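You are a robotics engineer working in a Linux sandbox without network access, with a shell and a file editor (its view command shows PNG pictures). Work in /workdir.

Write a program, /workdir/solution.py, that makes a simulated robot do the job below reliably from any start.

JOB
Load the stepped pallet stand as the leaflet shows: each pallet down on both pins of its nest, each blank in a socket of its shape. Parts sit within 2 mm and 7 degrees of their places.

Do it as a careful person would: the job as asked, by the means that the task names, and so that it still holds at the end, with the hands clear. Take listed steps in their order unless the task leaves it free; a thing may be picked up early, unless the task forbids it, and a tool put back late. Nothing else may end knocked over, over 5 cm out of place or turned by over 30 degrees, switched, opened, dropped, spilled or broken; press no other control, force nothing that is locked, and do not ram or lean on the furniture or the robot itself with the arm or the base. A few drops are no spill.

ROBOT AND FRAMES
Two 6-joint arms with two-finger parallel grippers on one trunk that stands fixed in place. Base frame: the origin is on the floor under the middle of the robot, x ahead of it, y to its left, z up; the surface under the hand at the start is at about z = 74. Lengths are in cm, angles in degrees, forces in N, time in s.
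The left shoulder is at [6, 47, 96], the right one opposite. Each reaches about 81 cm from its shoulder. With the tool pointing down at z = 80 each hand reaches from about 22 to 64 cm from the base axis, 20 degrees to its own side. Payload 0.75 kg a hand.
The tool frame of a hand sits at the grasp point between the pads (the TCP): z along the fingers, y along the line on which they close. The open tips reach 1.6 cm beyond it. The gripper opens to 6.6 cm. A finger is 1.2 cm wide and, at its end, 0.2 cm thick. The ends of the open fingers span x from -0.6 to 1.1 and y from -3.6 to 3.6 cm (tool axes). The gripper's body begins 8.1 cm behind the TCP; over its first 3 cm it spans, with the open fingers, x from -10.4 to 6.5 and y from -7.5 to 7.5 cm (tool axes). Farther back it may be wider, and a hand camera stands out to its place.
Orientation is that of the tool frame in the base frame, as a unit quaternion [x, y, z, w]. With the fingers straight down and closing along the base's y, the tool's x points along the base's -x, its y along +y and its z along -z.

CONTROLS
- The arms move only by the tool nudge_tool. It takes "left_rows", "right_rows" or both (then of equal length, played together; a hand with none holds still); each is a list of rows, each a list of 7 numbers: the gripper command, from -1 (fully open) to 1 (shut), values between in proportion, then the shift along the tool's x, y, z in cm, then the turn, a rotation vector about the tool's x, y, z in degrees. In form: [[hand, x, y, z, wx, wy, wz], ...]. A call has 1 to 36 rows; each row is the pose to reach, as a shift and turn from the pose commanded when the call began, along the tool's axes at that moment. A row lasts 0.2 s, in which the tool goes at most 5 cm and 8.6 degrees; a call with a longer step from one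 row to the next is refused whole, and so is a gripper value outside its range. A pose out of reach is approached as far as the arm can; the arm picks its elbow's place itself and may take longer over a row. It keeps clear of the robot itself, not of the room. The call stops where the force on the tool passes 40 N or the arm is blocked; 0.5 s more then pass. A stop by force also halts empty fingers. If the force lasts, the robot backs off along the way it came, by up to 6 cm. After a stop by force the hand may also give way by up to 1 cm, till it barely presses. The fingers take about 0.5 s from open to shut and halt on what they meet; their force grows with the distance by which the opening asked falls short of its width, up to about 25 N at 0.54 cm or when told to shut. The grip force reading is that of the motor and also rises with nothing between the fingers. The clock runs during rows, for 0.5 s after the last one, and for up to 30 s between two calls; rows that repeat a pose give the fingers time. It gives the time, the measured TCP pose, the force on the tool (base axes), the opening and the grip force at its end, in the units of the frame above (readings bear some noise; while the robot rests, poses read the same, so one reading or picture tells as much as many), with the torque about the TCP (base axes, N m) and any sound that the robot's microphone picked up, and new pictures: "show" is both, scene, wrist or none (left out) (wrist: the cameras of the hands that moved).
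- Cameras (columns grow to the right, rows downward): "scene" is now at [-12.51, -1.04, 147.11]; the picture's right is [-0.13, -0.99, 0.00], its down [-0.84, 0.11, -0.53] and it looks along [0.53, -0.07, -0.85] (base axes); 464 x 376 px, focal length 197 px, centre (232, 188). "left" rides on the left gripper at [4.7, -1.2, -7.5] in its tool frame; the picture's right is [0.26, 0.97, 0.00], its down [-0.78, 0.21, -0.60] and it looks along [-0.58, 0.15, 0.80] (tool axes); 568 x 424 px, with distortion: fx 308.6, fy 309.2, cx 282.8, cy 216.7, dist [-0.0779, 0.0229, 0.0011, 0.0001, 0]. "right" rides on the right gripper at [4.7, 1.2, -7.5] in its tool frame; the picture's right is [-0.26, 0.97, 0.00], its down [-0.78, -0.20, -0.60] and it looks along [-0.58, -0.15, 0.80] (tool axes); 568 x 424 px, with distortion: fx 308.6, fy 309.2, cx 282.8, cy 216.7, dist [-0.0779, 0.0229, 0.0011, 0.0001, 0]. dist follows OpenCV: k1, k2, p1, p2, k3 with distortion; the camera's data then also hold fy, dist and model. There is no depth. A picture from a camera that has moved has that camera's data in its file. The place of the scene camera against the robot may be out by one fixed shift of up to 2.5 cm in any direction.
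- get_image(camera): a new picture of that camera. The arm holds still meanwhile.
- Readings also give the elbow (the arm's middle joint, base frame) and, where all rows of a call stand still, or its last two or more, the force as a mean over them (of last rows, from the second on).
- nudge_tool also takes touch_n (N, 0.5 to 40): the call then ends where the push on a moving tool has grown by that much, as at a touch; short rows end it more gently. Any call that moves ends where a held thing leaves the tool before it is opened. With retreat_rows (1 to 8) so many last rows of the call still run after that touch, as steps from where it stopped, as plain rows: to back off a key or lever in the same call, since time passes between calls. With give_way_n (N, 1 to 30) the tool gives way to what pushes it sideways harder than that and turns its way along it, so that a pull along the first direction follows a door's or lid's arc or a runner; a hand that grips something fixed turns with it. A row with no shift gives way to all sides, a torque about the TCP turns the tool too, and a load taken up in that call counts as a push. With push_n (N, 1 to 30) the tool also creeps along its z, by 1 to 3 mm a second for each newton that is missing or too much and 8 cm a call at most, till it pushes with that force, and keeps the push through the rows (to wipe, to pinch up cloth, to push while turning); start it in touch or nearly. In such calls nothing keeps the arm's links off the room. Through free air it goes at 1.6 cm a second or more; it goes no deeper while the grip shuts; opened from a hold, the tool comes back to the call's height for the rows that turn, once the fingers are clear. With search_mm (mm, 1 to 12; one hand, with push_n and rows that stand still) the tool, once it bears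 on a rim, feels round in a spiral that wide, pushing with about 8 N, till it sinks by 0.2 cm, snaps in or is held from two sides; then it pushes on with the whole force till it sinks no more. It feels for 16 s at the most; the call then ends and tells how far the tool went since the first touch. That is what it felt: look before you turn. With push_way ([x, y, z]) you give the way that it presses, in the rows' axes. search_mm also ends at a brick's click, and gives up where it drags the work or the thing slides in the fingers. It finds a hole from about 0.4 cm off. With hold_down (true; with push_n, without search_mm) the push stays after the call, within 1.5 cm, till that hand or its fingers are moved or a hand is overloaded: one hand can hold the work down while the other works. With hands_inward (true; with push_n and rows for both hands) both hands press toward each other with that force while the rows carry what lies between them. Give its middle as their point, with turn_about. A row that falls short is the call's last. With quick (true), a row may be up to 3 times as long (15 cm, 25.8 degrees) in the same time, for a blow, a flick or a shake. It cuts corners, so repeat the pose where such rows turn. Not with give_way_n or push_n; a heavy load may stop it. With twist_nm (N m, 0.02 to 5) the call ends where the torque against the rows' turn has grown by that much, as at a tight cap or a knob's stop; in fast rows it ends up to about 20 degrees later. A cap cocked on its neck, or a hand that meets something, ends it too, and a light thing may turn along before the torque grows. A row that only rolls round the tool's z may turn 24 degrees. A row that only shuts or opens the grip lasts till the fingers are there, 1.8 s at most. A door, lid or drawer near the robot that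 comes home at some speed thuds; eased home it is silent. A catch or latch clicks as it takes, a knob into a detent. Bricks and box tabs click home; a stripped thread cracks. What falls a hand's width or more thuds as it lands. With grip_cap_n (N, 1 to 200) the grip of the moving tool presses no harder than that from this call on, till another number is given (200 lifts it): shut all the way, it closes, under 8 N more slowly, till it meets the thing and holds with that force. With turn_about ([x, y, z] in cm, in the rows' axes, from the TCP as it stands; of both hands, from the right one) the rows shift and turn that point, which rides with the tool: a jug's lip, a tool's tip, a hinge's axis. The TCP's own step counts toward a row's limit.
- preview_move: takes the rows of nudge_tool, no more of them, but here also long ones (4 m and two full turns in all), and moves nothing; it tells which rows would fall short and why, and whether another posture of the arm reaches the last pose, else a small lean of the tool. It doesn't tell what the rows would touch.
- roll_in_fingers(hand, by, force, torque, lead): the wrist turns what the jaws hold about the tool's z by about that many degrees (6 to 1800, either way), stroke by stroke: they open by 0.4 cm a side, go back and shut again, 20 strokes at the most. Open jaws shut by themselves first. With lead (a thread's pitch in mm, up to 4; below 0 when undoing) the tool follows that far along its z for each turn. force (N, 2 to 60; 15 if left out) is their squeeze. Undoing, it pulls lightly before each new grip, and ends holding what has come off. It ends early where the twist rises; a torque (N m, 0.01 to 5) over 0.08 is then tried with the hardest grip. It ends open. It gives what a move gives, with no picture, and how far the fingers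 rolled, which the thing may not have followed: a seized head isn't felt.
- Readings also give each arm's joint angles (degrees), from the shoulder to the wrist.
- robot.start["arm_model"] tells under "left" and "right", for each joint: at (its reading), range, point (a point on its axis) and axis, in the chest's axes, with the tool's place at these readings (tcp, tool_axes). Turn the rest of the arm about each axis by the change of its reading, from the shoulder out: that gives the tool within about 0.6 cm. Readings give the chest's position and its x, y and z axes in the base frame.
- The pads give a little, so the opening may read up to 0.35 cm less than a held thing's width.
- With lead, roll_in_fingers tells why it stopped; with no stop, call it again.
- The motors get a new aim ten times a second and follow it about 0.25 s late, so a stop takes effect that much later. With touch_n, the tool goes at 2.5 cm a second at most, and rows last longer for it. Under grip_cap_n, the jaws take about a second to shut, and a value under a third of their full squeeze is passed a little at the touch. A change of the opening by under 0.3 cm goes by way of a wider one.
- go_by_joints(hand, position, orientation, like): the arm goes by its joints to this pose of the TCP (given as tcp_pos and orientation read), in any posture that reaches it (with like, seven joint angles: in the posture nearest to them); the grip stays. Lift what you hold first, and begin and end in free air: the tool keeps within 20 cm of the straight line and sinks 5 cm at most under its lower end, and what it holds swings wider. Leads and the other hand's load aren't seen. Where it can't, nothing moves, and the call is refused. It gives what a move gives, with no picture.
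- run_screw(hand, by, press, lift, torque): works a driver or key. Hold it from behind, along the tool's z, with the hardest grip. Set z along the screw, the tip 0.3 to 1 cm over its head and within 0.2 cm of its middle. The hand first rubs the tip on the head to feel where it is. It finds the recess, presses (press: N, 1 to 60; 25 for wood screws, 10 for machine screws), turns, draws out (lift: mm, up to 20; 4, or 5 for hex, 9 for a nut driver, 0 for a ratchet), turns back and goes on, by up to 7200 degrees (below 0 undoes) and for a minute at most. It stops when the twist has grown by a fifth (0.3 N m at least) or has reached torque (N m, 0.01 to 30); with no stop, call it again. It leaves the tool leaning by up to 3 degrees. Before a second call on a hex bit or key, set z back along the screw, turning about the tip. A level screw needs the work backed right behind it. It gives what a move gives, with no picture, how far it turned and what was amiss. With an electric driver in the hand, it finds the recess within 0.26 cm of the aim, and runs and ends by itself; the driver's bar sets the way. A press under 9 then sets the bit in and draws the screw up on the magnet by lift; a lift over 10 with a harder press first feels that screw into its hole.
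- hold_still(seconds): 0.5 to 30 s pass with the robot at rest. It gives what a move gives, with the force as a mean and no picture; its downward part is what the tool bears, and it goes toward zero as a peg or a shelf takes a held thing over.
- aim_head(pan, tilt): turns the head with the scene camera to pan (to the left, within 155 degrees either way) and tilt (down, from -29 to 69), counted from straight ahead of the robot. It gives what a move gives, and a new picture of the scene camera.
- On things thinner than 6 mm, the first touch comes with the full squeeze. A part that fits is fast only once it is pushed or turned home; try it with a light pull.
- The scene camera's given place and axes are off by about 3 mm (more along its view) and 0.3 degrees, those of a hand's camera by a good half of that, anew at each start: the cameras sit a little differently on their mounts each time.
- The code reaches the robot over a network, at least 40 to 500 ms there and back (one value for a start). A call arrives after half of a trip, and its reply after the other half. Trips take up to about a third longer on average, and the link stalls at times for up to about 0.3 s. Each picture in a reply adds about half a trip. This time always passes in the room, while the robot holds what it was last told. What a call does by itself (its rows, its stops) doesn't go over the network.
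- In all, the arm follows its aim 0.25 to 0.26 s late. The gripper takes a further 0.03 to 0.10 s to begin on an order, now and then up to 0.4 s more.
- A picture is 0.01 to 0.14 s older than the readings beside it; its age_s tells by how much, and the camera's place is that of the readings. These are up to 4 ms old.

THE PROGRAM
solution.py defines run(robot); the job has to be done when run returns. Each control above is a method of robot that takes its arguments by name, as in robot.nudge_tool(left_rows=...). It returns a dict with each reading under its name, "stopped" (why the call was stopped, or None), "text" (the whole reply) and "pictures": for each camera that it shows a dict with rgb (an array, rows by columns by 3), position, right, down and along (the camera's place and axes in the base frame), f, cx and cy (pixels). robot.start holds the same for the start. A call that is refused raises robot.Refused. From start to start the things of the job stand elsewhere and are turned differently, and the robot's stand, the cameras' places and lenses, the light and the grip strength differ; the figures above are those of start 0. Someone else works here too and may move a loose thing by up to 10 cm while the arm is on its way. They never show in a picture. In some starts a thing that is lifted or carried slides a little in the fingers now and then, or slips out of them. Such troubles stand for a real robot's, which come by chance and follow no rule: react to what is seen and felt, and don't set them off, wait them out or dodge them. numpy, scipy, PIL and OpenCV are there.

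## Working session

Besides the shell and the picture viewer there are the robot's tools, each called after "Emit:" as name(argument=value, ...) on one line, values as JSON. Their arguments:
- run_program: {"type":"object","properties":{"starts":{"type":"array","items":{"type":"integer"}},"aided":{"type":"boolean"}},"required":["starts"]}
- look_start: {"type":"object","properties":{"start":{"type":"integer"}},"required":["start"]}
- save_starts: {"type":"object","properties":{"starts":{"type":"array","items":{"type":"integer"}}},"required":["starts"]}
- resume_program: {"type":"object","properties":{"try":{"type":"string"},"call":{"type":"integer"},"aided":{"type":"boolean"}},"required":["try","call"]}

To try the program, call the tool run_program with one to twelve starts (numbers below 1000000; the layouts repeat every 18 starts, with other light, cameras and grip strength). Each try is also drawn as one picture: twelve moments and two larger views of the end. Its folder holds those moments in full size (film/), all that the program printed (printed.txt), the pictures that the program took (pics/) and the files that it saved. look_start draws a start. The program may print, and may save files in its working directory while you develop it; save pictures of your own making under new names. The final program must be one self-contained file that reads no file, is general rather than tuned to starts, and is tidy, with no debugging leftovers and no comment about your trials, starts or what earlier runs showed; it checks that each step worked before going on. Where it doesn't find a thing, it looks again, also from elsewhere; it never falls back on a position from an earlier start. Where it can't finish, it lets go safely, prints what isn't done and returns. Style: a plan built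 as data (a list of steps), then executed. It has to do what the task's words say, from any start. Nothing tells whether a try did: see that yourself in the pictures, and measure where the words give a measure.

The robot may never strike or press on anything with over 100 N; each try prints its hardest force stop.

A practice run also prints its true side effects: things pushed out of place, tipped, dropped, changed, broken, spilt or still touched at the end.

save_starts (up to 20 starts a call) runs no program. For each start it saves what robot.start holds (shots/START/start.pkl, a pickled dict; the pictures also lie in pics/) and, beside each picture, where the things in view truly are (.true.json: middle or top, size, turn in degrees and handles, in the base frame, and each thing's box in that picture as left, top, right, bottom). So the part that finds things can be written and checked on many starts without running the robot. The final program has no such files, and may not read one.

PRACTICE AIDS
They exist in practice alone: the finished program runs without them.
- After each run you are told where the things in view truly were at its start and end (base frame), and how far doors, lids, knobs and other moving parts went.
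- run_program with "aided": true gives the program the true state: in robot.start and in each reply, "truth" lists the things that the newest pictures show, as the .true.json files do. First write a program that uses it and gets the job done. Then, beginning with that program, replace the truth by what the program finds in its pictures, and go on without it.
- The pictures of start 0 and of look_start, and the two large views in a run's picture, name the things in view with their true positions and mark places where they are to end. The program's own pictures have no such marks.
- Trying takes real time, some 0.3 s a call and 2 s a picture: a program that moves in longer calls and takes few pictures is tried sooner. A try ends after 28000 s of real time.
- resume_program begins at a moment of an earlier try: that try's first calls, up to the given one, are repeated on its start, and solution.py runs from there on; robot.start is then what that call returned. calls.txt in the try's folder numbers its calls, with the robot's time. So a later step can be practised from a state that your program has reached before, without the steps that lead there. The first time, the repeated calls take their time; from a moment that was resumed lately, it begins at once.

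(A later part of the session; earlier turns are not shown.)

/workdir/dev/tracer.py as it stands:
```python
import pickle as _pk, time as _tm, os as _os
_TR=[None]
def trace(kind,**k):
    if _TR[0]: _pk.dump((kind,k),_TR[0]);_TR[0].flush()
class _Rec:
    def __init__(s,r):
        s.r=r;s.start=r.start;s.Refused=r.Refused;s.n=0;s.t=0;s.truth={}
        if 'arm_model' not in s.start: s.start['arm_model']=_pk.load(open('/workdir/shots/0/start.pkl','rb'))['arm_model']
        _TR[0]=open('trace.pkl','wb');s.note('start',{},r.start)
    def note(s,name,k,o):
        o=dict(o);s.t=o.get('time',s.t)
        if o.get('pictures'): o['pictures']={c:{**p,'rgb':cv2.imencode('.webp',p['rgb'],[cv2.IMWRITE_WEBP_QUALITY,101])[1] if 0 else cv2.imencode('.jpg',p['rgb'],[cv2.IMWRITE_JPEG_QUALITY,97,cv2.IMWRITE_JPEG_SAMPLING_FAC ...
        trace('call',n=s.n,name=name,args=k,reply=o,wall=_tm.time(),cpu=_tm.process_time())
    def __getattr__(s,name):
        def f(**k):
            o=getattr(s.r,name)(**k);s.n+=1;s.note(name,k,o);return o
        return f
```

```bash
cd /workdir && ls -la . src dev && cat build.sh && cat src/00_head.py src/10_geometry.py src/20_models.py
```

```text
.:
total 124
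drwxr-xr-x  9 agent agent  4096 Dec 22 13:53 .
drwxr-xr-x 22 root  root   4096 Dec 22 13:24 ..
drwxr-xr-x  2 agent agent  4096 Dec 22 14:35 __pycache__
-rwxr-xr-x  1 agent agent   219 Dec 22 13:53 build.sh
drwxr-xr-x  2 agent agent  4096 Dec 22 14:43 dev
drwxr-xr-x  2 agent agent  4096 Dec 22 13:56 pics
drwxr-xr-x 28 agent agent  4096 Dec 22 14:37 runs
drwxr-xr-x 20 agent agent  4096 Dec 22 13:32 shots
-rw-r--r--  1 agent agent 67824 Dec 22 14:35 solution.py
drwxr-xr-x  2 agent agent  4096 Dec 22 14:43 src
drwxr-xr-x  3 agent agent  4096 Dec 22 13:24 start0
-rw-r--r--  1 agent agent   658 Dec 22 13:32 t1.py
-rw-r--r--  1 agent agent   945 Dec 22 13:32 t2.py
-rw-r--r--  1 agent agent   340 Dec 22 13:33 t3.py

dev:
total 32700
drwxr-xr-x 2 agent agent     4096 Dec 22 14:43 .
drwxr-xr-x 9 agent agent     4096 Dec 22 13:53 ..
-rw-r--r-- 1 agent agent      692 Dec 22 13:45 an2.py
-rw-r--r-- 1 agent agent    37108 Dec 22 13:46 an3.pkl
-rw-r--r-- 1 agent agent     1478 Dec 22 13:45 an3.py
-rw-r--r-- 1 agent agent     1796 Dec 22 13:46 an4.py
-rw-r--r-- 1 agent agent     1000 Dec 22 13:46 an5.py
-rw-r--r-- 1 agent agent     4091 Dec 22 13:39 ba0.py
-rw-r--r-- 1 agent agent     1094 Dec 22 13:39 cam0.pkl
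-rw-r--r-- 1 agent agent     1010 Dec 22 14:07 coll.py
-rw-r--r-- 1 agent agent 33336876 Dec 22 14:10 db.pkl
-rw-r--r-- 1 agent agent     1409 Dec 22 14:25 det.py
-rw-r--r-- 1 agent agent      966 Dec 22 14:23 det2.py
-rw-r--r-- 1 agent agent     2314 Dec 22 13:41 exp2.py
-rw-r--r-- 1 agent agent      885 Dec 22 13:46 exp3.py
-rw-r--r-- 1 agent agent     3652 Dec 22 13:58 exp4.py
-rw-r--r-- 1 agent agent      637 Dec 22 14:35 exp5.py
-rw-r--r-- 1 agent agent     1021 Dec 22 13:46 expbase.py
-rw-r--r-- 1 agent agent     1065 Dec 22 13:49 fit_bl.py
-rw-r--r-- 1 agent agent     2474 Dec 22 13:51 fit_fing.py
-rw-r--r-- 1 agent agent     2120 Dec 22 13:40 fit_pal.py
-rw-r--r-- 1 agent agent     1683 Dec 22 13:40 fit_stand.py
-rw-r--r-- 1 agent agent     2704 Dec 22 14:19 lib.py
-rw-r--r-- 1 agent agent      715 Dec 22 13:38 mont.py
-rw-r--r-- 1 agent agent     1748 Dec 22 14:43 plan.py
-rw-r--r-- 1 agent agent     1412 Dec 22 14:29 t.py
-rw-r--r-- 1 agent agent      723 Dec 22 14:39 t2.py
-rw-r--r-- 1 agent agent     1024 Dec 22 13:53 tracer.py

src:
total 108
drwxr-xr-x 2 agent agent  4096 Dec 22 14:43 .
drwxr-xr-x 9 agent agent  4096 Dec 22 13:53 ..
-rw-r--r-- 1 agent agent   523 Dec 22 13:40 00_head.py
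-rw-r--r-- 1 agent agent  5642 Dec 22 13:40 10_geometry.py
-rw-r--r-- 1 agent agent  8636 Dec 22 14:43 20_models.py
-rw-r--r-- 1 agent agent  9529 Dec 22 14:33 30_vision.py
-rw-r--r-- 1 agent agent  5081 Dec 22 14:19 35_find.py
-rw-r--r-- 1 agent agent 13158 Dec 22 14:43 40_arm.py
-rw-r--r-- 1 agent agent  6376 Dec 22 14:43 45_room.py
-rw-r--r-- 1 agent agent 10229 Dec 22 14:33 50_parts.py
-rw-r--r-- 1 agent agent  9105 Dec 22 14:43 55_world.py
-rw-r--r-- 1 agent agent  6044 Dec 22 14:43 60_grasp.py
#!/bin/sh
# usage: build.sh [extra files]  -> development build
cd /workdir; (cat src/00_head.py dev/tracer.py; for f in src/[1-9]*.py "$@"; do echo; echo; cat $f; done) > solution.py; python3 -m py_compile solution.py
"""Loads the stepped pallet stand as its leaflet shows.

Lengths are in cm; a pose is a 4 x 4 matrix.  The arms' readings only bring a
hand near its work.  The last millimetres are steered by fitting models of the
held part and of its seat to one and the same picture of the hand's camera.
"""
import itertools
from collections import namedtuple

import cv2
import numpy as np
from scipy.optimize import least_squares, linear_sum_assignment
from scipy.spatial import ConvexHull
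from scipy.spatial.transform import Rotation
# ------------------------------------------------------------------ geometry

X, Y, Z = np.eye(3)


def norm(v):
    return np.sqrt(np.sum(np.square(v), axis=-1))


def unit(v):
    return v / np.maximum(norm(v), 1e-9)[..., None]


def wrap(angle, period=360.0):
    return (angle + period / 2) % period - period / 2


def pose(at=(0, 0, 0), turn=(0, 0, 0)):
    """A pose from a place and a rotation vector in degrees."""
    frame = np.eye(4)
    frame[:3, :3] = cv2.Rodrigues(np.radians(np.asarray(turn, float)))[0]
    frame[:3, 3] = at
    return frame


def turn_of(frame):
    return Rotation.from_matrix(frame[:3, :3]).as_rotvec(degrees=True)


def inverse(frame):
    back = np.eye(4)
    back[:3, :3] = frame[:3, :3].T
    back[:3, 3] = -frame[:3, 3] @ frame[:3, :3]
    return back


def carry(frame, points):
    return np.asarray(points) @ frame[:3, :3].T + frame[:3, 3]


def moved(frame, shift=(0, 0, 0), turn=(0, 0, 0)):
    """The frame shifted, and turned about its own origin, in the outer axes."""
    out = pose(turn=turn) @ frame
    out[:3, 3] = frame[:3, 3] + shift
    return out


def gap(start, end):
    """The shift and the turn with which moved() takes start to end."""
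    return end[:3, 3] - start[:3, 3], turn_of(end[:3, :3] @ start[:3, :3].T)


def yaw_of(frame):
    return np.degrees(np.arctan2(frame[1, 0], frame[0, 0]))


def tilt_of(frame):
    return np.degrees(np.arccos(np.clip(frame[2, 2], -1, 1)))


def rectangle(x0, x1, y0, y1):
    return np.array([[x0, y0], [x1, y0], [x1, y1], [x0, y1]], float)


def oblong(half_x, half_y):
    return rectangle(-half_x, half_x, -half_y, half_y)


def polygon(radius, corners, first=0.0):
    angles = np.radians(first + np.arange(corners) * 360 / corners)
    return radius * np.c_[np.cos(angles), np.sin(angles)]


def at_height(outline, z):
    return np.c_[outline, np.full(len(outline), float(z))]


class Shape:
    """A rigid thing: convex solids, and points along the edges that a camera sees."""

    def __init__(self, spacing=0.2):
        self.spacing = spacing
        self.points, self.ways = np.zeros((0, 3)), np.zeros((0, 3))
        self.planes, self.firsts, self.corners = np.zeros((0, 4)), [], []
        self.barrels = []

    def solid(self, corners):
        faces = np.unique(ConvexHull(corners).equations.round(6), axis=0)
        self.firsts.append(len(self.planes))
        self.planes = np.vstack([self.planes, faces])
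        self.corners.append(np.asarray(corners, float))
        return self

    def slab(self, outline, low, high):
        return self.solid(np.vstack([at_height(outline, low), at_height(outline, high)]))

    def _edge(self, points, ways):
        self.points = np.vstack([self.points, points])
        self.ways = np.vstack([self.ways, np.broadcast_to(ways, points.shape)])

    def line(self, a, b):
        count = max(1, int(norm(b - a) / self.spacing + 0.3137))
        self._edge(a + np.outer((np.arange(count) + 0.5) / count, b - a), unit(b - a))

    def loop(self, outline, z):
        ring = at_height(outline, z)
        for a, b in zip(ring, np.roll(ring, 1, axis=0)):
            self.line(a, b)

    def uprights(self, outline, low, high):
        for a, b in zip(at_height(outline, low), at_height(outline, high)):
            self.line(a, b)

    def wall(self, outline, low, high):
        self.loop(outline, low)
        self.loop(outline, high)
        self.uprights(outline, low, high)

    def circle(self, centre, radius, count):
        spokes = at_height(polygon(1, count), 0)
        self._edge(np.asarray(centre) + radius * spokes, np.cross(Z, spokes))

    def barrel(self, centre, radius, low, high):
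        """An upright cylinder, whose two outline edges depend on the viewpoint."""
        self.barrels.append((np.asarray(centre, float), radius, low, high))

    def edges(self, eye):
        points, ways = [self.points], [self.ways]
        for centre, radius, low, high in self.barrels:
            to_eye = eye[:2] - centre
            if norm(to_eye) < 1.5 * radius:
                continue
            count = max(3, int((high - low) / self.spacing + 0.3137))
            heights = low + (np.arange(count) + 0.5) / count * (high - low)
            for side in (-1, 1):
                angle = np.arctan2(to_eye[1], to_eye[0]) + side * np.arccos(radius / norm(to_eye))
                foot = np.r_[centre + radius * np.array([np.cos(angle), np.sin(angle)]), 0]
                points.append(foot + np.outer(heights, Z))
                ways.append(np.tile(Z, (count, 1)))
        return np.vstack(points), np.vstack(ways)

    def hides(self, points, eye, grown=-0.02):
        """Which of the points have one of the solids between them and the eye."""
        if not len(points):
            return np.zeros(0, bool)
        planes = self.planes.astype(np.float32)
        here = planes[:, :3] @ points.T.astype(np.float32) + planes[:, 3:] - np.float32(grown)
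        there = (planes[:, :3] @ eye + planes[:, 3] - grown).astype(np.float32)[:, None]
        closing = here - there
        crossing = here / np.where(np.abs(closing) < 1e-6, np.float32(1e-6), closing)
        enter = np.maximum.reduceat(np.where(closing > -1e-6, crossing, 0), self.firsts)
        leave = np.minimum.reduceat(np.where(closing > -1e-6, 1, crossing), self.firsts)
        return (np.maximum(enter, 0) < np.minimum(leave, 1)).any(axis=0)

    def distance(self, points):
        """About how far each point lies outside the solids; below zero inside."""
        heights = self.planes[:, :3] @ points.T + self.planes[:, 3:]
        return np.maximum.reduceat(heights, self.firsts).min(axis=0)
# ------------------------------------------------------------------ the things of the job

ROW_PITCH, ROW_RISE, COLUMN_PITCH, LOWEST_STEP = 8.2, 3.0, 10.0, 1.8
NEST_HEIGHT, PIN_OFFSET, PIN_HEIGHT = 1.8, 2.7, 1.4
PLATE, PALLET_HEIGHT, BLANK_HEIGHT = 1.2, 2.4, 3.4
NESTS = [(row, column) for row in range(3) for column in range(3)]


def nest_pose(row, column):
    """The top of a nest in the stand's frame: x up the steps, z up from the bench."""
    return pose(((row - 1) * ROW_PITCH, (1 - column) * COLUMN_PITCH,
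                 LOWEST_STEP + row * ROW_RISE + NEST_HEIGHT))


SCREWS = np.array([((row - 1) * ROW_PITCH, y, LOWEST_STEP + row * ROW_RISE + 0.03)
                   for row in range(3) for y in (14.1, 5, -5, -14.1)])


def stand_shape():
    shape = Shape(0.3)
    for screw in SCREWS:
        shape.circle(screw, 0.43, 20)
    for row in range(3):
        x, z = (row - 1) * ROW_PITCH, LOWEST_STEP + row * ROW_RISE
        tread = rectangle(x - 4.28, x + (3.78 if row == 2 else 4.4), -15.19, 15.19)
        shape.slab(tread, 0, z).loop(tread, z)
    for x, y in itertools.product((-9.5, 9.5), (-15.8, 15.8)):
        lug = oblong(1.4, 1.4) + (x, y)
        shape.slab(lug, 0, 0.6).loop(lug, 0.6)
    for nest in NESTS:
        *middle, top = nest_pose(*nest)[:3, 3]
        foot, floor = top - NEST_HEIGHT, top - 1.22
        block, groove = oblong(3.48, 2.09) + middle, oblong(0.81, 2.09) + middle
        shape.slab(block, foot, floor).loop(block, foot)
        shape.uprights(block, foot, top)
        shape.loop(groove, floor)
        shape.uprights(groove, floor, top)
        for end in (-1, 1):
            pad = rectangle(end * 0.81, end * 3.48, -2.09, 2.09) + middle
            pin = np.add(middle, (end * PIN_OFFSET, 0))
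            shape.slab(pad, foot, top - 0.02).loop(pad, top - 0.02)
            shape.slab(polygon(0.39, 6) + pin, top, top + 1.1).barrel(pin, 0.39, top, top + 0.9)
            shape.circle((*pin, top), 0.39, 12)
            shape.circle((*pin, top + PIN_HEIGHT), 0.23, 8)
    return shape


def pallet_shape(outer, inner):
    """A plate with two holes and a socket; x runs through the holes."""
    shape = Shape(0.15)
    plate, top = PLATE - 0.04, PALLET_HEIGHT - 0.05
    shape.slab(oblong(3.59, 2.29), 0.02, plate).wall(oblong(3.59, 2.29), 0.02, plate)
    for end, z in itertools.product((-1, 1), (0.02, plate)):
        shape.circle((end * PIN_OFFSET, 0, z), 0.425, 24)
    for k in range(len(outer)):
        shape.slab(np.array([outer[k - 1], outer[k], inner[k], inner[k - 1]]), plate - 0.1, top)
    if len(outer) > 6:
        for radius, z in itertools.product((norm(outer[0]), norm(inner[0] + inner[1]) / 2), (plate, top)):
            shape.circle((0, 0, z), radius, 60)
        shape.barrel((0, 0), norm(outer[0]), plate, top)
    else:
        shape.wall(outer, plate, top)
        shape.wall(inner, plate, top)
    return shape


def blank_shape(outline):
    """A prism with bevelled ends; its origin is its middle."""
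    shape, end = Shape(0.12), BLANK_HEIGHT / 2 - 0.05
    rim = outline * (1 - 0.04 / norm(outline))[:, None]
    shape.slab(rim, -end, end)
    if len(outline) > 6:
        for z in (-end, end):
            shape.circle((0, 0, z), norm(rim[0]), 60)
        shape.barrel((0, 0), norm(outline[0]), 0.05 - end, end - 0.05)
    else:
        for z in (-end, end):
            shape.loop(rim, z)
        shape.uprights(outline, 0.05 - end, end - 0.05)
    return shape


class Kind:
    """One sort of part.

    holds are the ways to pinch its sides: the bearing of the closing line, the width, the lowest and
    highest level that the fingertips may use, and a cost.  rests are the tilts at which it stays put.
    """

    def __init__(self, name, shape, turns, holds, rests):
        self.name, self.shape, self.holds = name, shape, holds
        corners = np.vstack(shape.corners)
        self.corners = corners[ConvexHull(corners).vertices]
        self.middle = (corners.min(axis=0) + corners.max(axis=0)) / 2
        self.radius = norm(corners - self.middle).max()
        self.is_blank = norm(self.middle) < 0.1
        self.twins = np.array([pose(turn=360 / turns * k * Z) @ pose(turn=180 * flip * X)
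                               for flip in range(1 + self.is_blank) for k in range(turns)])
        self.rests = [pose(turn=tilt) for tilt in ((0, 0, 0), *rests)]
        self.is_round = turns > 6

    def depth(self, frame):
        """How far its lowest point lies under its origin."""
        return -(self.corners @ frame[2, :3]).min() + (0.05 if self.is_blank else 0.02) * abs(frame[2, 2])

    def nearest_twin(self, frame, like):
        """Of the poses that look the same as frame, the one that is turned most like another."""
        twins = frame @ self.twins
        twin = twins[np.einsum("nij,ij->n", twins[:, :3, :3], like[:3, :3]).argmax()]
        return twin @ pose(turn=turn_of(inverse(twin) @ like) * Z) if self.is_round else twin


STAND = stand_shape()
TOPPLED = ((90, 0, 0), (0, 90, 0), (180, 0, 0))
BY_PLATE = (90, 4.6, 0, PLATE, 0)
ON_BOSS, OVER_SOCKET = (PLATE, PALLET_HEIGHT, 3), (-0.2, BLANK_HEIGHT / 2)
KINDS = {
    "red": Kind("red pallet", pallet_shape(polygon(1.83, 16), polygon(1.3, 16)), 2,
                [BY_PLATE] + [(bearing, 3.66, *ON_BOSS) for bearing in range(0, 180, 30)], TOPPLED),
    "green": Kind("green pallet", pallet_shape(polygon(1.94, 6), polygon(1.32, 6)), 2,
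                  [BY_PLATE] + [(bearing, 3.36, *ON_BOSS) for bearing in (30, 90, 150)], TOPPLED),
    "blue": Kind("blue pallet", pallet_shape(oblong(1.79, 2.07), oblong(1.16, 1.55)), 2,
                 [BY_PLATE, (0, 3.58, *ON_BOSS), (90, 4.14, *ON_BOSS)], TOPPLED),
    "brass": Kind("round blank", blank_shape(polygon(1.25, 24)), 24, [(90, 2.5, *OVER_SOCKET, 0)], TOPPLED[:1]),
    "steel": Kind("hexagon blank", blank_shape(polygon(1.27, 6)), 6,
                  [(90, 2.2, *OVER_SOCKET, 0), (0, 2.54, *OVER_SOCKET, 6)], TOPPLED[:1]),
    "aluminium": Kind("aluminium block", blank_shape(oblong(1.1, 1.5)), 2,
                      [(0, 2.2, *OVER_SOCKET, 0), (90, 3.0, *OVER_SOCKET, 0)], TOPPLED[:2])}
BLANK_FOR = {"red": "brass", "green": "steel", "blue": "aluminium"}

# The leaflet's board stands on the bench with x to its right; on its face, y runs upward.
BOARD_WIDTH, BOARD_HEIGHT = 42.5, 30.2
BOARD_FACE = pose((-BOARD_WIDTH / 2, 0, -0.4), 61 * X)
PLAN_MIDDLE, PLAN_PITCH = np.array([34.8, 4.7]), np.array([2.95, 2.42])


def plan_spot(row, column):
    """Where on the face the leaflet's view from above draws a nest."""
    return np.r_[PLAN_MIDDLE + PLAN_PITCH * (column - 1, row - 1), 0]


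def board_shape():
    shape, face = Shape(0.5), rectangle(0, BOARD_WIDTH, 0, BOARD_HEIGHT)
    shape.solid(carry(BOARD_FACE, np.vstack([at_height(face, -0.4), at_height(face, 0)])))
    for outline in [face] + [oblong(0.66, 1.05) + plan_spot(*nest)[:2] for nest in NESTS]:
        ring = carry(BOARD_FACE, at_height(outline, 0))
        for a, b in zip(ring, np.roll(ring, 1, axis=0)):
            shape.line(a, b)
    return shape


BOARD = board_shape()

TRAY_HALF, TRAY_RIM, TRAY_FLOOR = np.array([12.5, 11.5]), 1.6, 0.4


def tray_shape():
    shape, outer, inner = Shape(0.5), oblong(*TRAY_HALF), oblong(*TRAY_HALF - 0.5)
    for k in range(4):
        shape.slab(np.array([outer[k - 1], outer[k], inner[k], inner[k - 1]]), 0, TRAY_RIM)
    shape.loop(oblong(*TRAY_HALF - 0.2), TRAY_RIM)
    return shape


TRAY = tray_shape()

# A finger's corners: along the tool's x, outward from its gripping face, along the tool's z.
TIP = np.array([0.35, 0, 1.58])
BLADE = np.array([[0.86, 0, 1.6], [-0.12, 0, 1.6], [0.82, 0.25, 1.6], [-0.12, 0.25, 1.6],
                  [-2.94, 0.77, -6], [-2.94, 3.7, -6], [2.1, 3.25, -5], [2.1, 0.66, -4.4]])
KNUCKLE = np.array([(x, y, z) for y in (0.66, 3.9) for x, z in (
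    (-2.94, -6), (-2.94, -8.1), (1.5, -8.1), (2.55, -5.6), (2.76, -5.0), (2.65, -4.6), (1.9, -4.0))])


def on_finger(points, side, opening):
    return (np.asarray(points) + opening / 2 * Y) * (1, side, 1)


def fingers_shape(opening):
    shape = Shape(0.1)
    for side in (-1, 1):
        shape.solid(on_finger(BLADE, side, opening)).solid(on_finger(KNUCKLE, side, opening))
    return shape


def finger_outlines(opening):
    """Only the fingers' edges that stand out against the room."""
    shape = Shape(0.1).slab(oblong(1, 1), -21, -20)
    for side in (-1, 1):
        for ends in (((0.7, 0, 1.58), (0.04, 0, 1.58)), ((-0.228, 0.014, 1.3), (-2.194, 0.565, -4)),
                     ((0.87, 0.372, 1.3), (1.515, 1.866, -2))):
            shape.line(*on_finger(ends, side, opening))
    return shape
```

```bash
cd /workdir && cat src/30_vision.py src/35_find.py
```

```text
# ------------------------------------------------------------------ pictures

Fit = namedtuple("Fit", "pose share count spread")


def blurred(image, width):
    return cv2.GaussianBlur(image.astype(np.float32), (0, 0), width)


def disc(radius):
    return cv2.getStructuringElement(cv2.MORPH_ELLIPSE, (2 * int(radius) + 1,) * 2)


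def widened(mask, radius):
    return cv2.dilate(mask.astype(np.uint8), disc(radius)) > 0


def slopes_of(tone):
    return [cv2.Scharr(tone, -1, *order, scale=1 / 32) for order in ((1, 0), (0, 1))]


def grain_of(tone, faint):
    """Edges as complex numbers: of size 0 to 1, at twice the angle of their normals."""
    right, down = slopes_of(tone)
    grain = np.square(right + 1j * down).sum(axis=2)
    return grain / (abs(grain) + faint ** 2)


class View:
    """One picture with its lens."""

    def __init__(self, picture):
        self.rgb = np.ascontiguousarray(picture["rgb"], dtype=np.uint8)
        self.size = np.array(self.rgb.shape[1::-1])
        self.focal = np.array([picture["f"], picture.get("fy", picture["f"])])
        self.centre = np.array([picture["cx"], picture["cy"]])
        self.bend = np.asarray(picture.get("dist", np.zeros(5)), float)
        axes = np.array([picture["right"], picture["down"], picture["along"]]).T
        self.read = pose(picture["position"], turn_of(axes))
        self.free = np.ones(self.rgb.shape[:2], bool)
        self.white = np.ones(3)
        tone = 16 * np.sqrt(self.rgb + 8.0)
        tint = tone - tone.mean(axis=2, keepdims=True)
        self.tone = blurred(tone + 2 * tint / np.sqrt(1 + np.square(norm(tint) / 25))[..., None], 0.7)
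        self.slopes = slopes_of(self.tone)

    def pixels(self, points):
        """Where points, given in the camera's frame, lie in the picture."""
        flat = np.clip(points[..., :2] / np.maximum(points[..., 2:], 0.05), -3, 3)
        x, y = flat[..., 0], flat[..., 1]
        k1, k2, p1, p2, k3 = self.bend
        r2 = np.minimum(x * x + y * y, 3.0)
        radial = 1 + r2 * (k1 + r2 * (k2 + r2 * k3))
        bent = np.stack([x * radial + 2 * p1 * x * y + p2 * (r2 + 2 * x * x),
                         y * radial + 2 * p2 * x * y + p1 * (r2 + 2 * y * y)], axis=-1)
        return bent * self.focal + self.centre

    def rays(self, pixels):
        pixels = np.asarray(pixels, float).reshape(-1, 2)
        rays = at_height((pixels - self.centre) / self.focal, 1)
        for _ in range(8):
            rays[:, :2] += (pixels - self.pixels(rays)) / self.focal
        return unit(rays)

    def shows(self, pixels, border=3):
        inside = ((pixels >= border) & (pixels <= self.size - 1 - border)).all(axis=-1)
        spot = np.clip(np.rint(pixels), 0, self.size - 1).astype(int)
        return inside & self.free[spot[..., 1], spot[..., 0]]

    def covered(self, solids):
        """The pixels that some convex solids take up, each given by its corners in the camera's frame."""
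        mask = np.zeros(self.free.shape, np.uint8)
        for corners in solids:
            if np.ptp(corners, axis=0).max() > 12:
                parts = np.linspace(0, 1, 12)[:, None, None, None]
                corners = (corners + parts * (corners[:, None] - corners)).reshape(-1, 3)
            corners = corners[corners[:, 2] > 0.4 * norm(corners)]
            if len(corners) > 2:
                cv2.fillConvexPoly(mask, cv2.convexHull(np.rint(self.pixels(corners)).astype(np.int32)), 1)
        return mask > 0

    def outline(self, shape, frame, others=()):
        """The visible edge points of a shape, with their pixels and normals."""
        eye = inverse(frame)[:3, 3]
        points, ways = shape.edges(eye)
        seen = carry(frame, points)
        keep = np.flatnonzero((seen[:, 2] > 2) & self.shows(self.pixels(seen)))
        for other, place in others:
            back = inverse(place)
            keep = keep[~other.hides(carry(back, seen[keep]), back[:3, 3], 0.08)]
        keep = keep[~shape.hides(points[keep], eye)]
        pixels = self.pixels(seen[keep])
        along = self.pixels(seen[keep] + 0.01 * ways[keep] @ frame[:3, :3].T) - pixels
        long_enough = norm(along) * seen[keep, 2] > 0.002 * self.focal[0]
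        normals = unit(along)[:, ::-1] * [-1, 1]
        self.kept = keep[long_enough]  # DEV
        return points[keep][long_enough], pixels[long_enough], normals[long_enough]

    def contrast(self, pixels, normals):
        """The strength of the picture's edges across the normals, and along them."""
        grid = pixels.astype(np.float32)
        right, down = (cv2.remap(slope, grid, None, cv2.INTER_CUBIC) for slope in self.slopes)
        nx, ny = normals[..., :1], normals[..., 1:]
        return norm(right * nx + down * ny), norm(right * ny - down * nx)

    def crossings(self, pixels, normals, reach):
        """Offsets and weights of the clearest edges met along each normal."""
        steps = np.arange(-reach - 1, reach + 1.1, 0.5 if reach < 5 else 1.0)
        probes = pixels[:, None] + steps[None, :, None] * normals[:, None]
        across, along = self.contrast(probes, normals[:, None].astype(np.float32))
        before, here, after = across[:, :-2], across[:, 1:-1], across[:, 2:]
        peak = (here > before) & (here >= after) & (here > 2 * along[:, 1:-1])
        peak &= self.shows(probes[:, 1:-1], 1)
        weight = np.where(peak & (here > 1.2), here ** 2 / (here ** 2 + 3.5 ** 2), 0)
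        fine = 0.5 * (after - before) / np.maximum(2 * here - before - after, 1e-6)
        offset = steps[1:-1] + np.clip(fine, -1, 1) * (steps[1] - steps[0])
        best = np.argsort(-weight, axis=1)[:, :5]
        return np.take_along_axis(offset, best, 1), np.take_along_axis(weight, best, 1)

    def search(self, shape, guesses, span, others=()):
        """Slides guessed poses across the picture by up to span cm; gives where they match, best first."""
        scale, half = 7, int(7 * (span + 7))
        middle = self.pixels(guesses[0][:3, 3])
        zoom = scale * max(guesses[0][2, 3], 5) / self.focal[0]
        warp, size = np.c_[zoom * np.eye(2), half - zoom * middle], (2 * half, 2 * half)
        tone = blurred(self.tone, 0.45 / zoom) if zoom < 0.7 else self.tone
        grain = grain_of(cv2.warpAffine(tone, warp, size, borderMode=cv2.BORDER_REPLICATE), 3)
        known = cv2.warpAffine(self.free.astype(np.uint8), warp, size) > 0
        layers = [np.where(known, np.maximum((grain * 1j ** (-k / 2)).real, 0) ** 2, 0.2) for k in range(8)]
        layers = np.array([blurred(layer, 1.0) for layer in layers])
        steps = np.arange(-int(scale * span / 2), int(scale * span / 2) + 1) * 2
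        shifts = np.array(list(itertools.product(steps, steps)))
        matches = []
        for guess in guesses:
            _, pixels, normals = self.outline(shape, guess, others)
            if len(pixels) < 20:
                continue
            layer = np.rint(np.arctan2(normals[::2, 1], normals[::2, 0]) * 8 / np.pi).astype(int) % 8
            spots = (np.rint(half + zoom * (pixels[::2] - middle)).astype(int) + shifts[:, None]).clip(0, 2 * half - 1)
            scores = layers[layer, spots[..., 1], spots[..., 0]].sum(axis=1) / (len(layer) + 10)
            before, after = self.rays([middle, middle + shifts[scores.argmax()] / zoom])
            matches.append((scores.max(), moved(guess, (after / after[2] - before / before[2]) * guess[2, 3])))
        return [frame for _, frame in sorted(matches, key=lambda match: -match[0])]

    def fit(self, shape, guess, slack, reaches=(8, 4, 2), others=(), anchor=None, axes=np.eye(3)):
        """Moves a shape from a guessed pose in the camera's frame onto the picture's edges.

        slack says how far it may stray from anchor, along and about the rows of axes (in its own frame).
        """
        frame, anchor = guess, guess if anchor is None else anchor
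        springs = np.kron(np.eye(2), axes) / np.asarray(slack, float)[:, None]
        stiffness = springs.T @ springs
        for reach in reaches:
            points, pixels, normals = self.outline(shape, frame, others)
            if len(points) < 12:
                return Fit(guess, 0.0, 0, np.linalg.inv(stiffness))
            offsets, weights = self.crossings(pixels, normals, reach)
            motions = np.concatenate([np.broadcast_to(np.eye(3), (len(points), 3, 3)),
                                      np.radians(np.cross(np.eye(3), points[:, None]))], axis=1)
            nudged = self.pixels(carry(frame, points[:, None] + 1e-3 * motions))
            slope = 1e3 * np.einsum("nkc,nc->nk", nudged - pixels[:, None], normals)
            for blur in reach * np.array([0.6, 0.6, 0.45, 0.45, 0.3, 0.3]):
                went = np.sum((self.pixels(carry(frame, points)) - pixels) * normals, axis=1)
                misses = offsets - went[:, None]
                belief = weights * np.exp(-0.5 * (misses / blur) ** 2)
                belief *= weights / (belief.sum(axis=1, keepdims=True) + 0.15)
                trust = 1 / (3 * blur ** 2)
                knowledge = trust * slope.T @ (slope * belief.sum(axis=1)[:, None]) + stiffness
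                home = inverse(frame) @ anchor
                pull = trust * slope.T @ (belief * misses).sum(axis=1)
                step = np.linalg.solve(knowledge, pull + stiffness @ np.r_[home[:3, 3], turn_of(home)])
                frame = frame @ pose(step[:3], step[3:])
        found = (weights * np.exp(-0.5 * (misses / 0.9) ** 2)).max(axis=1)
        return Fit(frame, found.mean(), len(found), np.linalg.inv(knowledge))
# ------------------------------------------------------------------ finding the stand and the leaflet

def blobs(mask, smallest):
    """The pixels of each patch of a mask."""
    count, labels, stats, _ = cv2.connectedComponentsWithStats(mask.astype(np.uint8))
    for k in range(1, count):
        left, top, width, height, area = stats[k]
        if area >= smallest:
            yield np.argwhere(labels[top:top + height, left:left + width] == k)[:, ::-1] + (left, top)


def on_level(view, camera, pixels, z):
    """Where the rays through some pixels meet a level plane."""
    rays = view.rays(pixels) @ camera[:3, :3].T
    return camera[:3, 3] + rays * ((z - camera[2, 3]) / np.minimum(rays[:, 2:], -0.02))


def screw_heads(view):
    grey = blurred(view.rgb.mean(axis=2), 0.8)
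    around = cv2.morphologyEx(grey, cv2.MORPH_CLOSE, np.ones((25, 25)))
    heads = []
    for patch in blobs((grey < 0.6 * around) & view.free, 5):
        short, long = np.linalg.eigvalsh(np.cov(patch.T) + np.eye(2) / 12)
        if long < 7 * short and len(patch) > 9.5 * np.sqrt(short * long):
            heads.append(patch.mean(axis=0))
    return np.reshape(heads, (-1, 2))


def find_stand(view, camera, bench):
    """The stand's pose in the camera's frame, from the pattern of its screw heads."""
    heads = screw_heads(view)
    if len(heads) < 5:
        return None
    guesses = {}
    for first, second in ((k, k + 1) for k in range(12) if k % 4 < 3):
        spots = on_level(view, camera, heads, bench + SCREWS[first, 2])
        links = spots[:, None] - spots[None]
        length = SCREWS[first, 1] - SCREWS[second, 1]
        for a, b in np.argwhere((abs(norm(links) - length) < 1.2) & (links[..., 1] > 0.5 * length)):
            yaw = np.degrees(np.arctan2(-links[a, b, 0], links[a, b, 1]))
            frame = (inverse(camera) @ pose((spots[a] + spots[b]) / 2, yaw * Z)
                     @ pose(-(SCREWS[first] + SCREWS[second]) / 2))
            misses = norm(view.pixels(carry(frame, SCREWS))[:, None] - heads)
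            pairs = tuple((k, misses[k].argmin()) for k in range(12) if misses[k].min() < 9)
            if len(pairs) >= 5:
                guesses[pairs] = frame
    fits = []
    for pairs in sorted(guesses, key=len, reverse=True)[:5]:
        screws, matches = np.array(pairs).T

        def misfit(step, frame=guesses[pairs], screws=screws, matches=matches):
            drawn = view.pixels(carry(frame @ pose(step[:3], step[3:]), SCREWS[screws]))
            return np.r_[(drawn - heads[matches]).ravel(), 0.2 * step]

        step = least_squares(misfit, np.zeros(6), loss="soft_l1").x
        fits.append(view.fit(STAND, guesses[pairs] @ pose(step[:3], step[3:]), [2] * 3 + [5] * 3, (5, 3, 2)))
    fits = [fit for fit in fits if fit.share > 0.5 and fit.count > 1100]
    return max(fits, key=lambda fit: (fit.share - 0.4) * fit.count, default=None)


def colour_masks(view):
    """Which pixels have the pallets' colours and that of brass."""
    hue, saturation, value = cv2.split(cv2.cvtColor(blurred(view.rgb / view.white, 0.8), cv2.COLOR_RGB2HSV))
    vivid = view.free & (saturation * value > 14)
    return {name: vivid & (abs(wrap(hue - middle)) < width) & (saturation > least)
            for name, middle, width, least in (("red", 356, 20, 0.4), ("green", 135, 20, 0.33),
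                                               ("blue", 222, 20, 0.33), ("brass", 46, 22, 0.42))}


def read_leaflet(view, camera, bench):
    """The board's pose, and the pallet colour that its view from above gives each nest."""
    masks = colour_masks(view)
    inks = blurred(np.dstack([masks[colour] for colour in BLANK_FOR]), 1)
    ends = carry(BOARD_FACE, [[plan_spot(*nest) + end * Y for end in (-0.72, 0.72)] for nest in NESTS])

    def inked(points):
        spots = np.clip(np.rint(view.pixels(points)), 0, view.size - 1).astype(int)
        return inks[spots[..., 1], spots[..., 0]].mean(axis=-2)

    pixels = 2 * np.argwhere(widened(inks.max(axis=2) > 0.3, 6)[::2, ::2])[:, ::-1]
    if not len(pixels):
        return None
    guesses = []
    for yaw in range(-130, -49, 5):
        turned = pose(turn=yaw * Z)
        middle = carry(turned, ends.mean(axis=(0, 1)))
        feet = on_level(view, camera, pixels, bench + middle[2]) - middle
        on, between = (np.sqrt(inked(carry(inverse(camera), feet[:, None, None] + carry(turned, spots))).max(axis=2))
                       for spots in (ends, ends + PLAN_PITCH[0] / 2 * X))
        scores = (on - between).mean(axis=1)
        guesses.append((scores.max(), inverse(camera) @ pose(feet[scores.argmax()]) @ turned))
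    fit = view.fit(BOARD, max(guesses, key=lambda guess: guess[0])[1], (2, 2, 0.5, 0.5, 0.5, 8), (20, 14, 8, 4, 2))
    shares = inked(carry(fit.pose, ends))
    colours = [list(BLANK_FOR)[k] for k in shares.argmax(axis=1)]
    trace("leaflet", share=fit.share, shares=shares)  # DEV
    if fit.share > 0.55 and shares.max(axis=1).min() > 0.25 and all(colours.count(c) == 3 for c in BLANK_FOR):
        return camera @ fit.pose, dict(zip(NESTS, colours))
    return None
```

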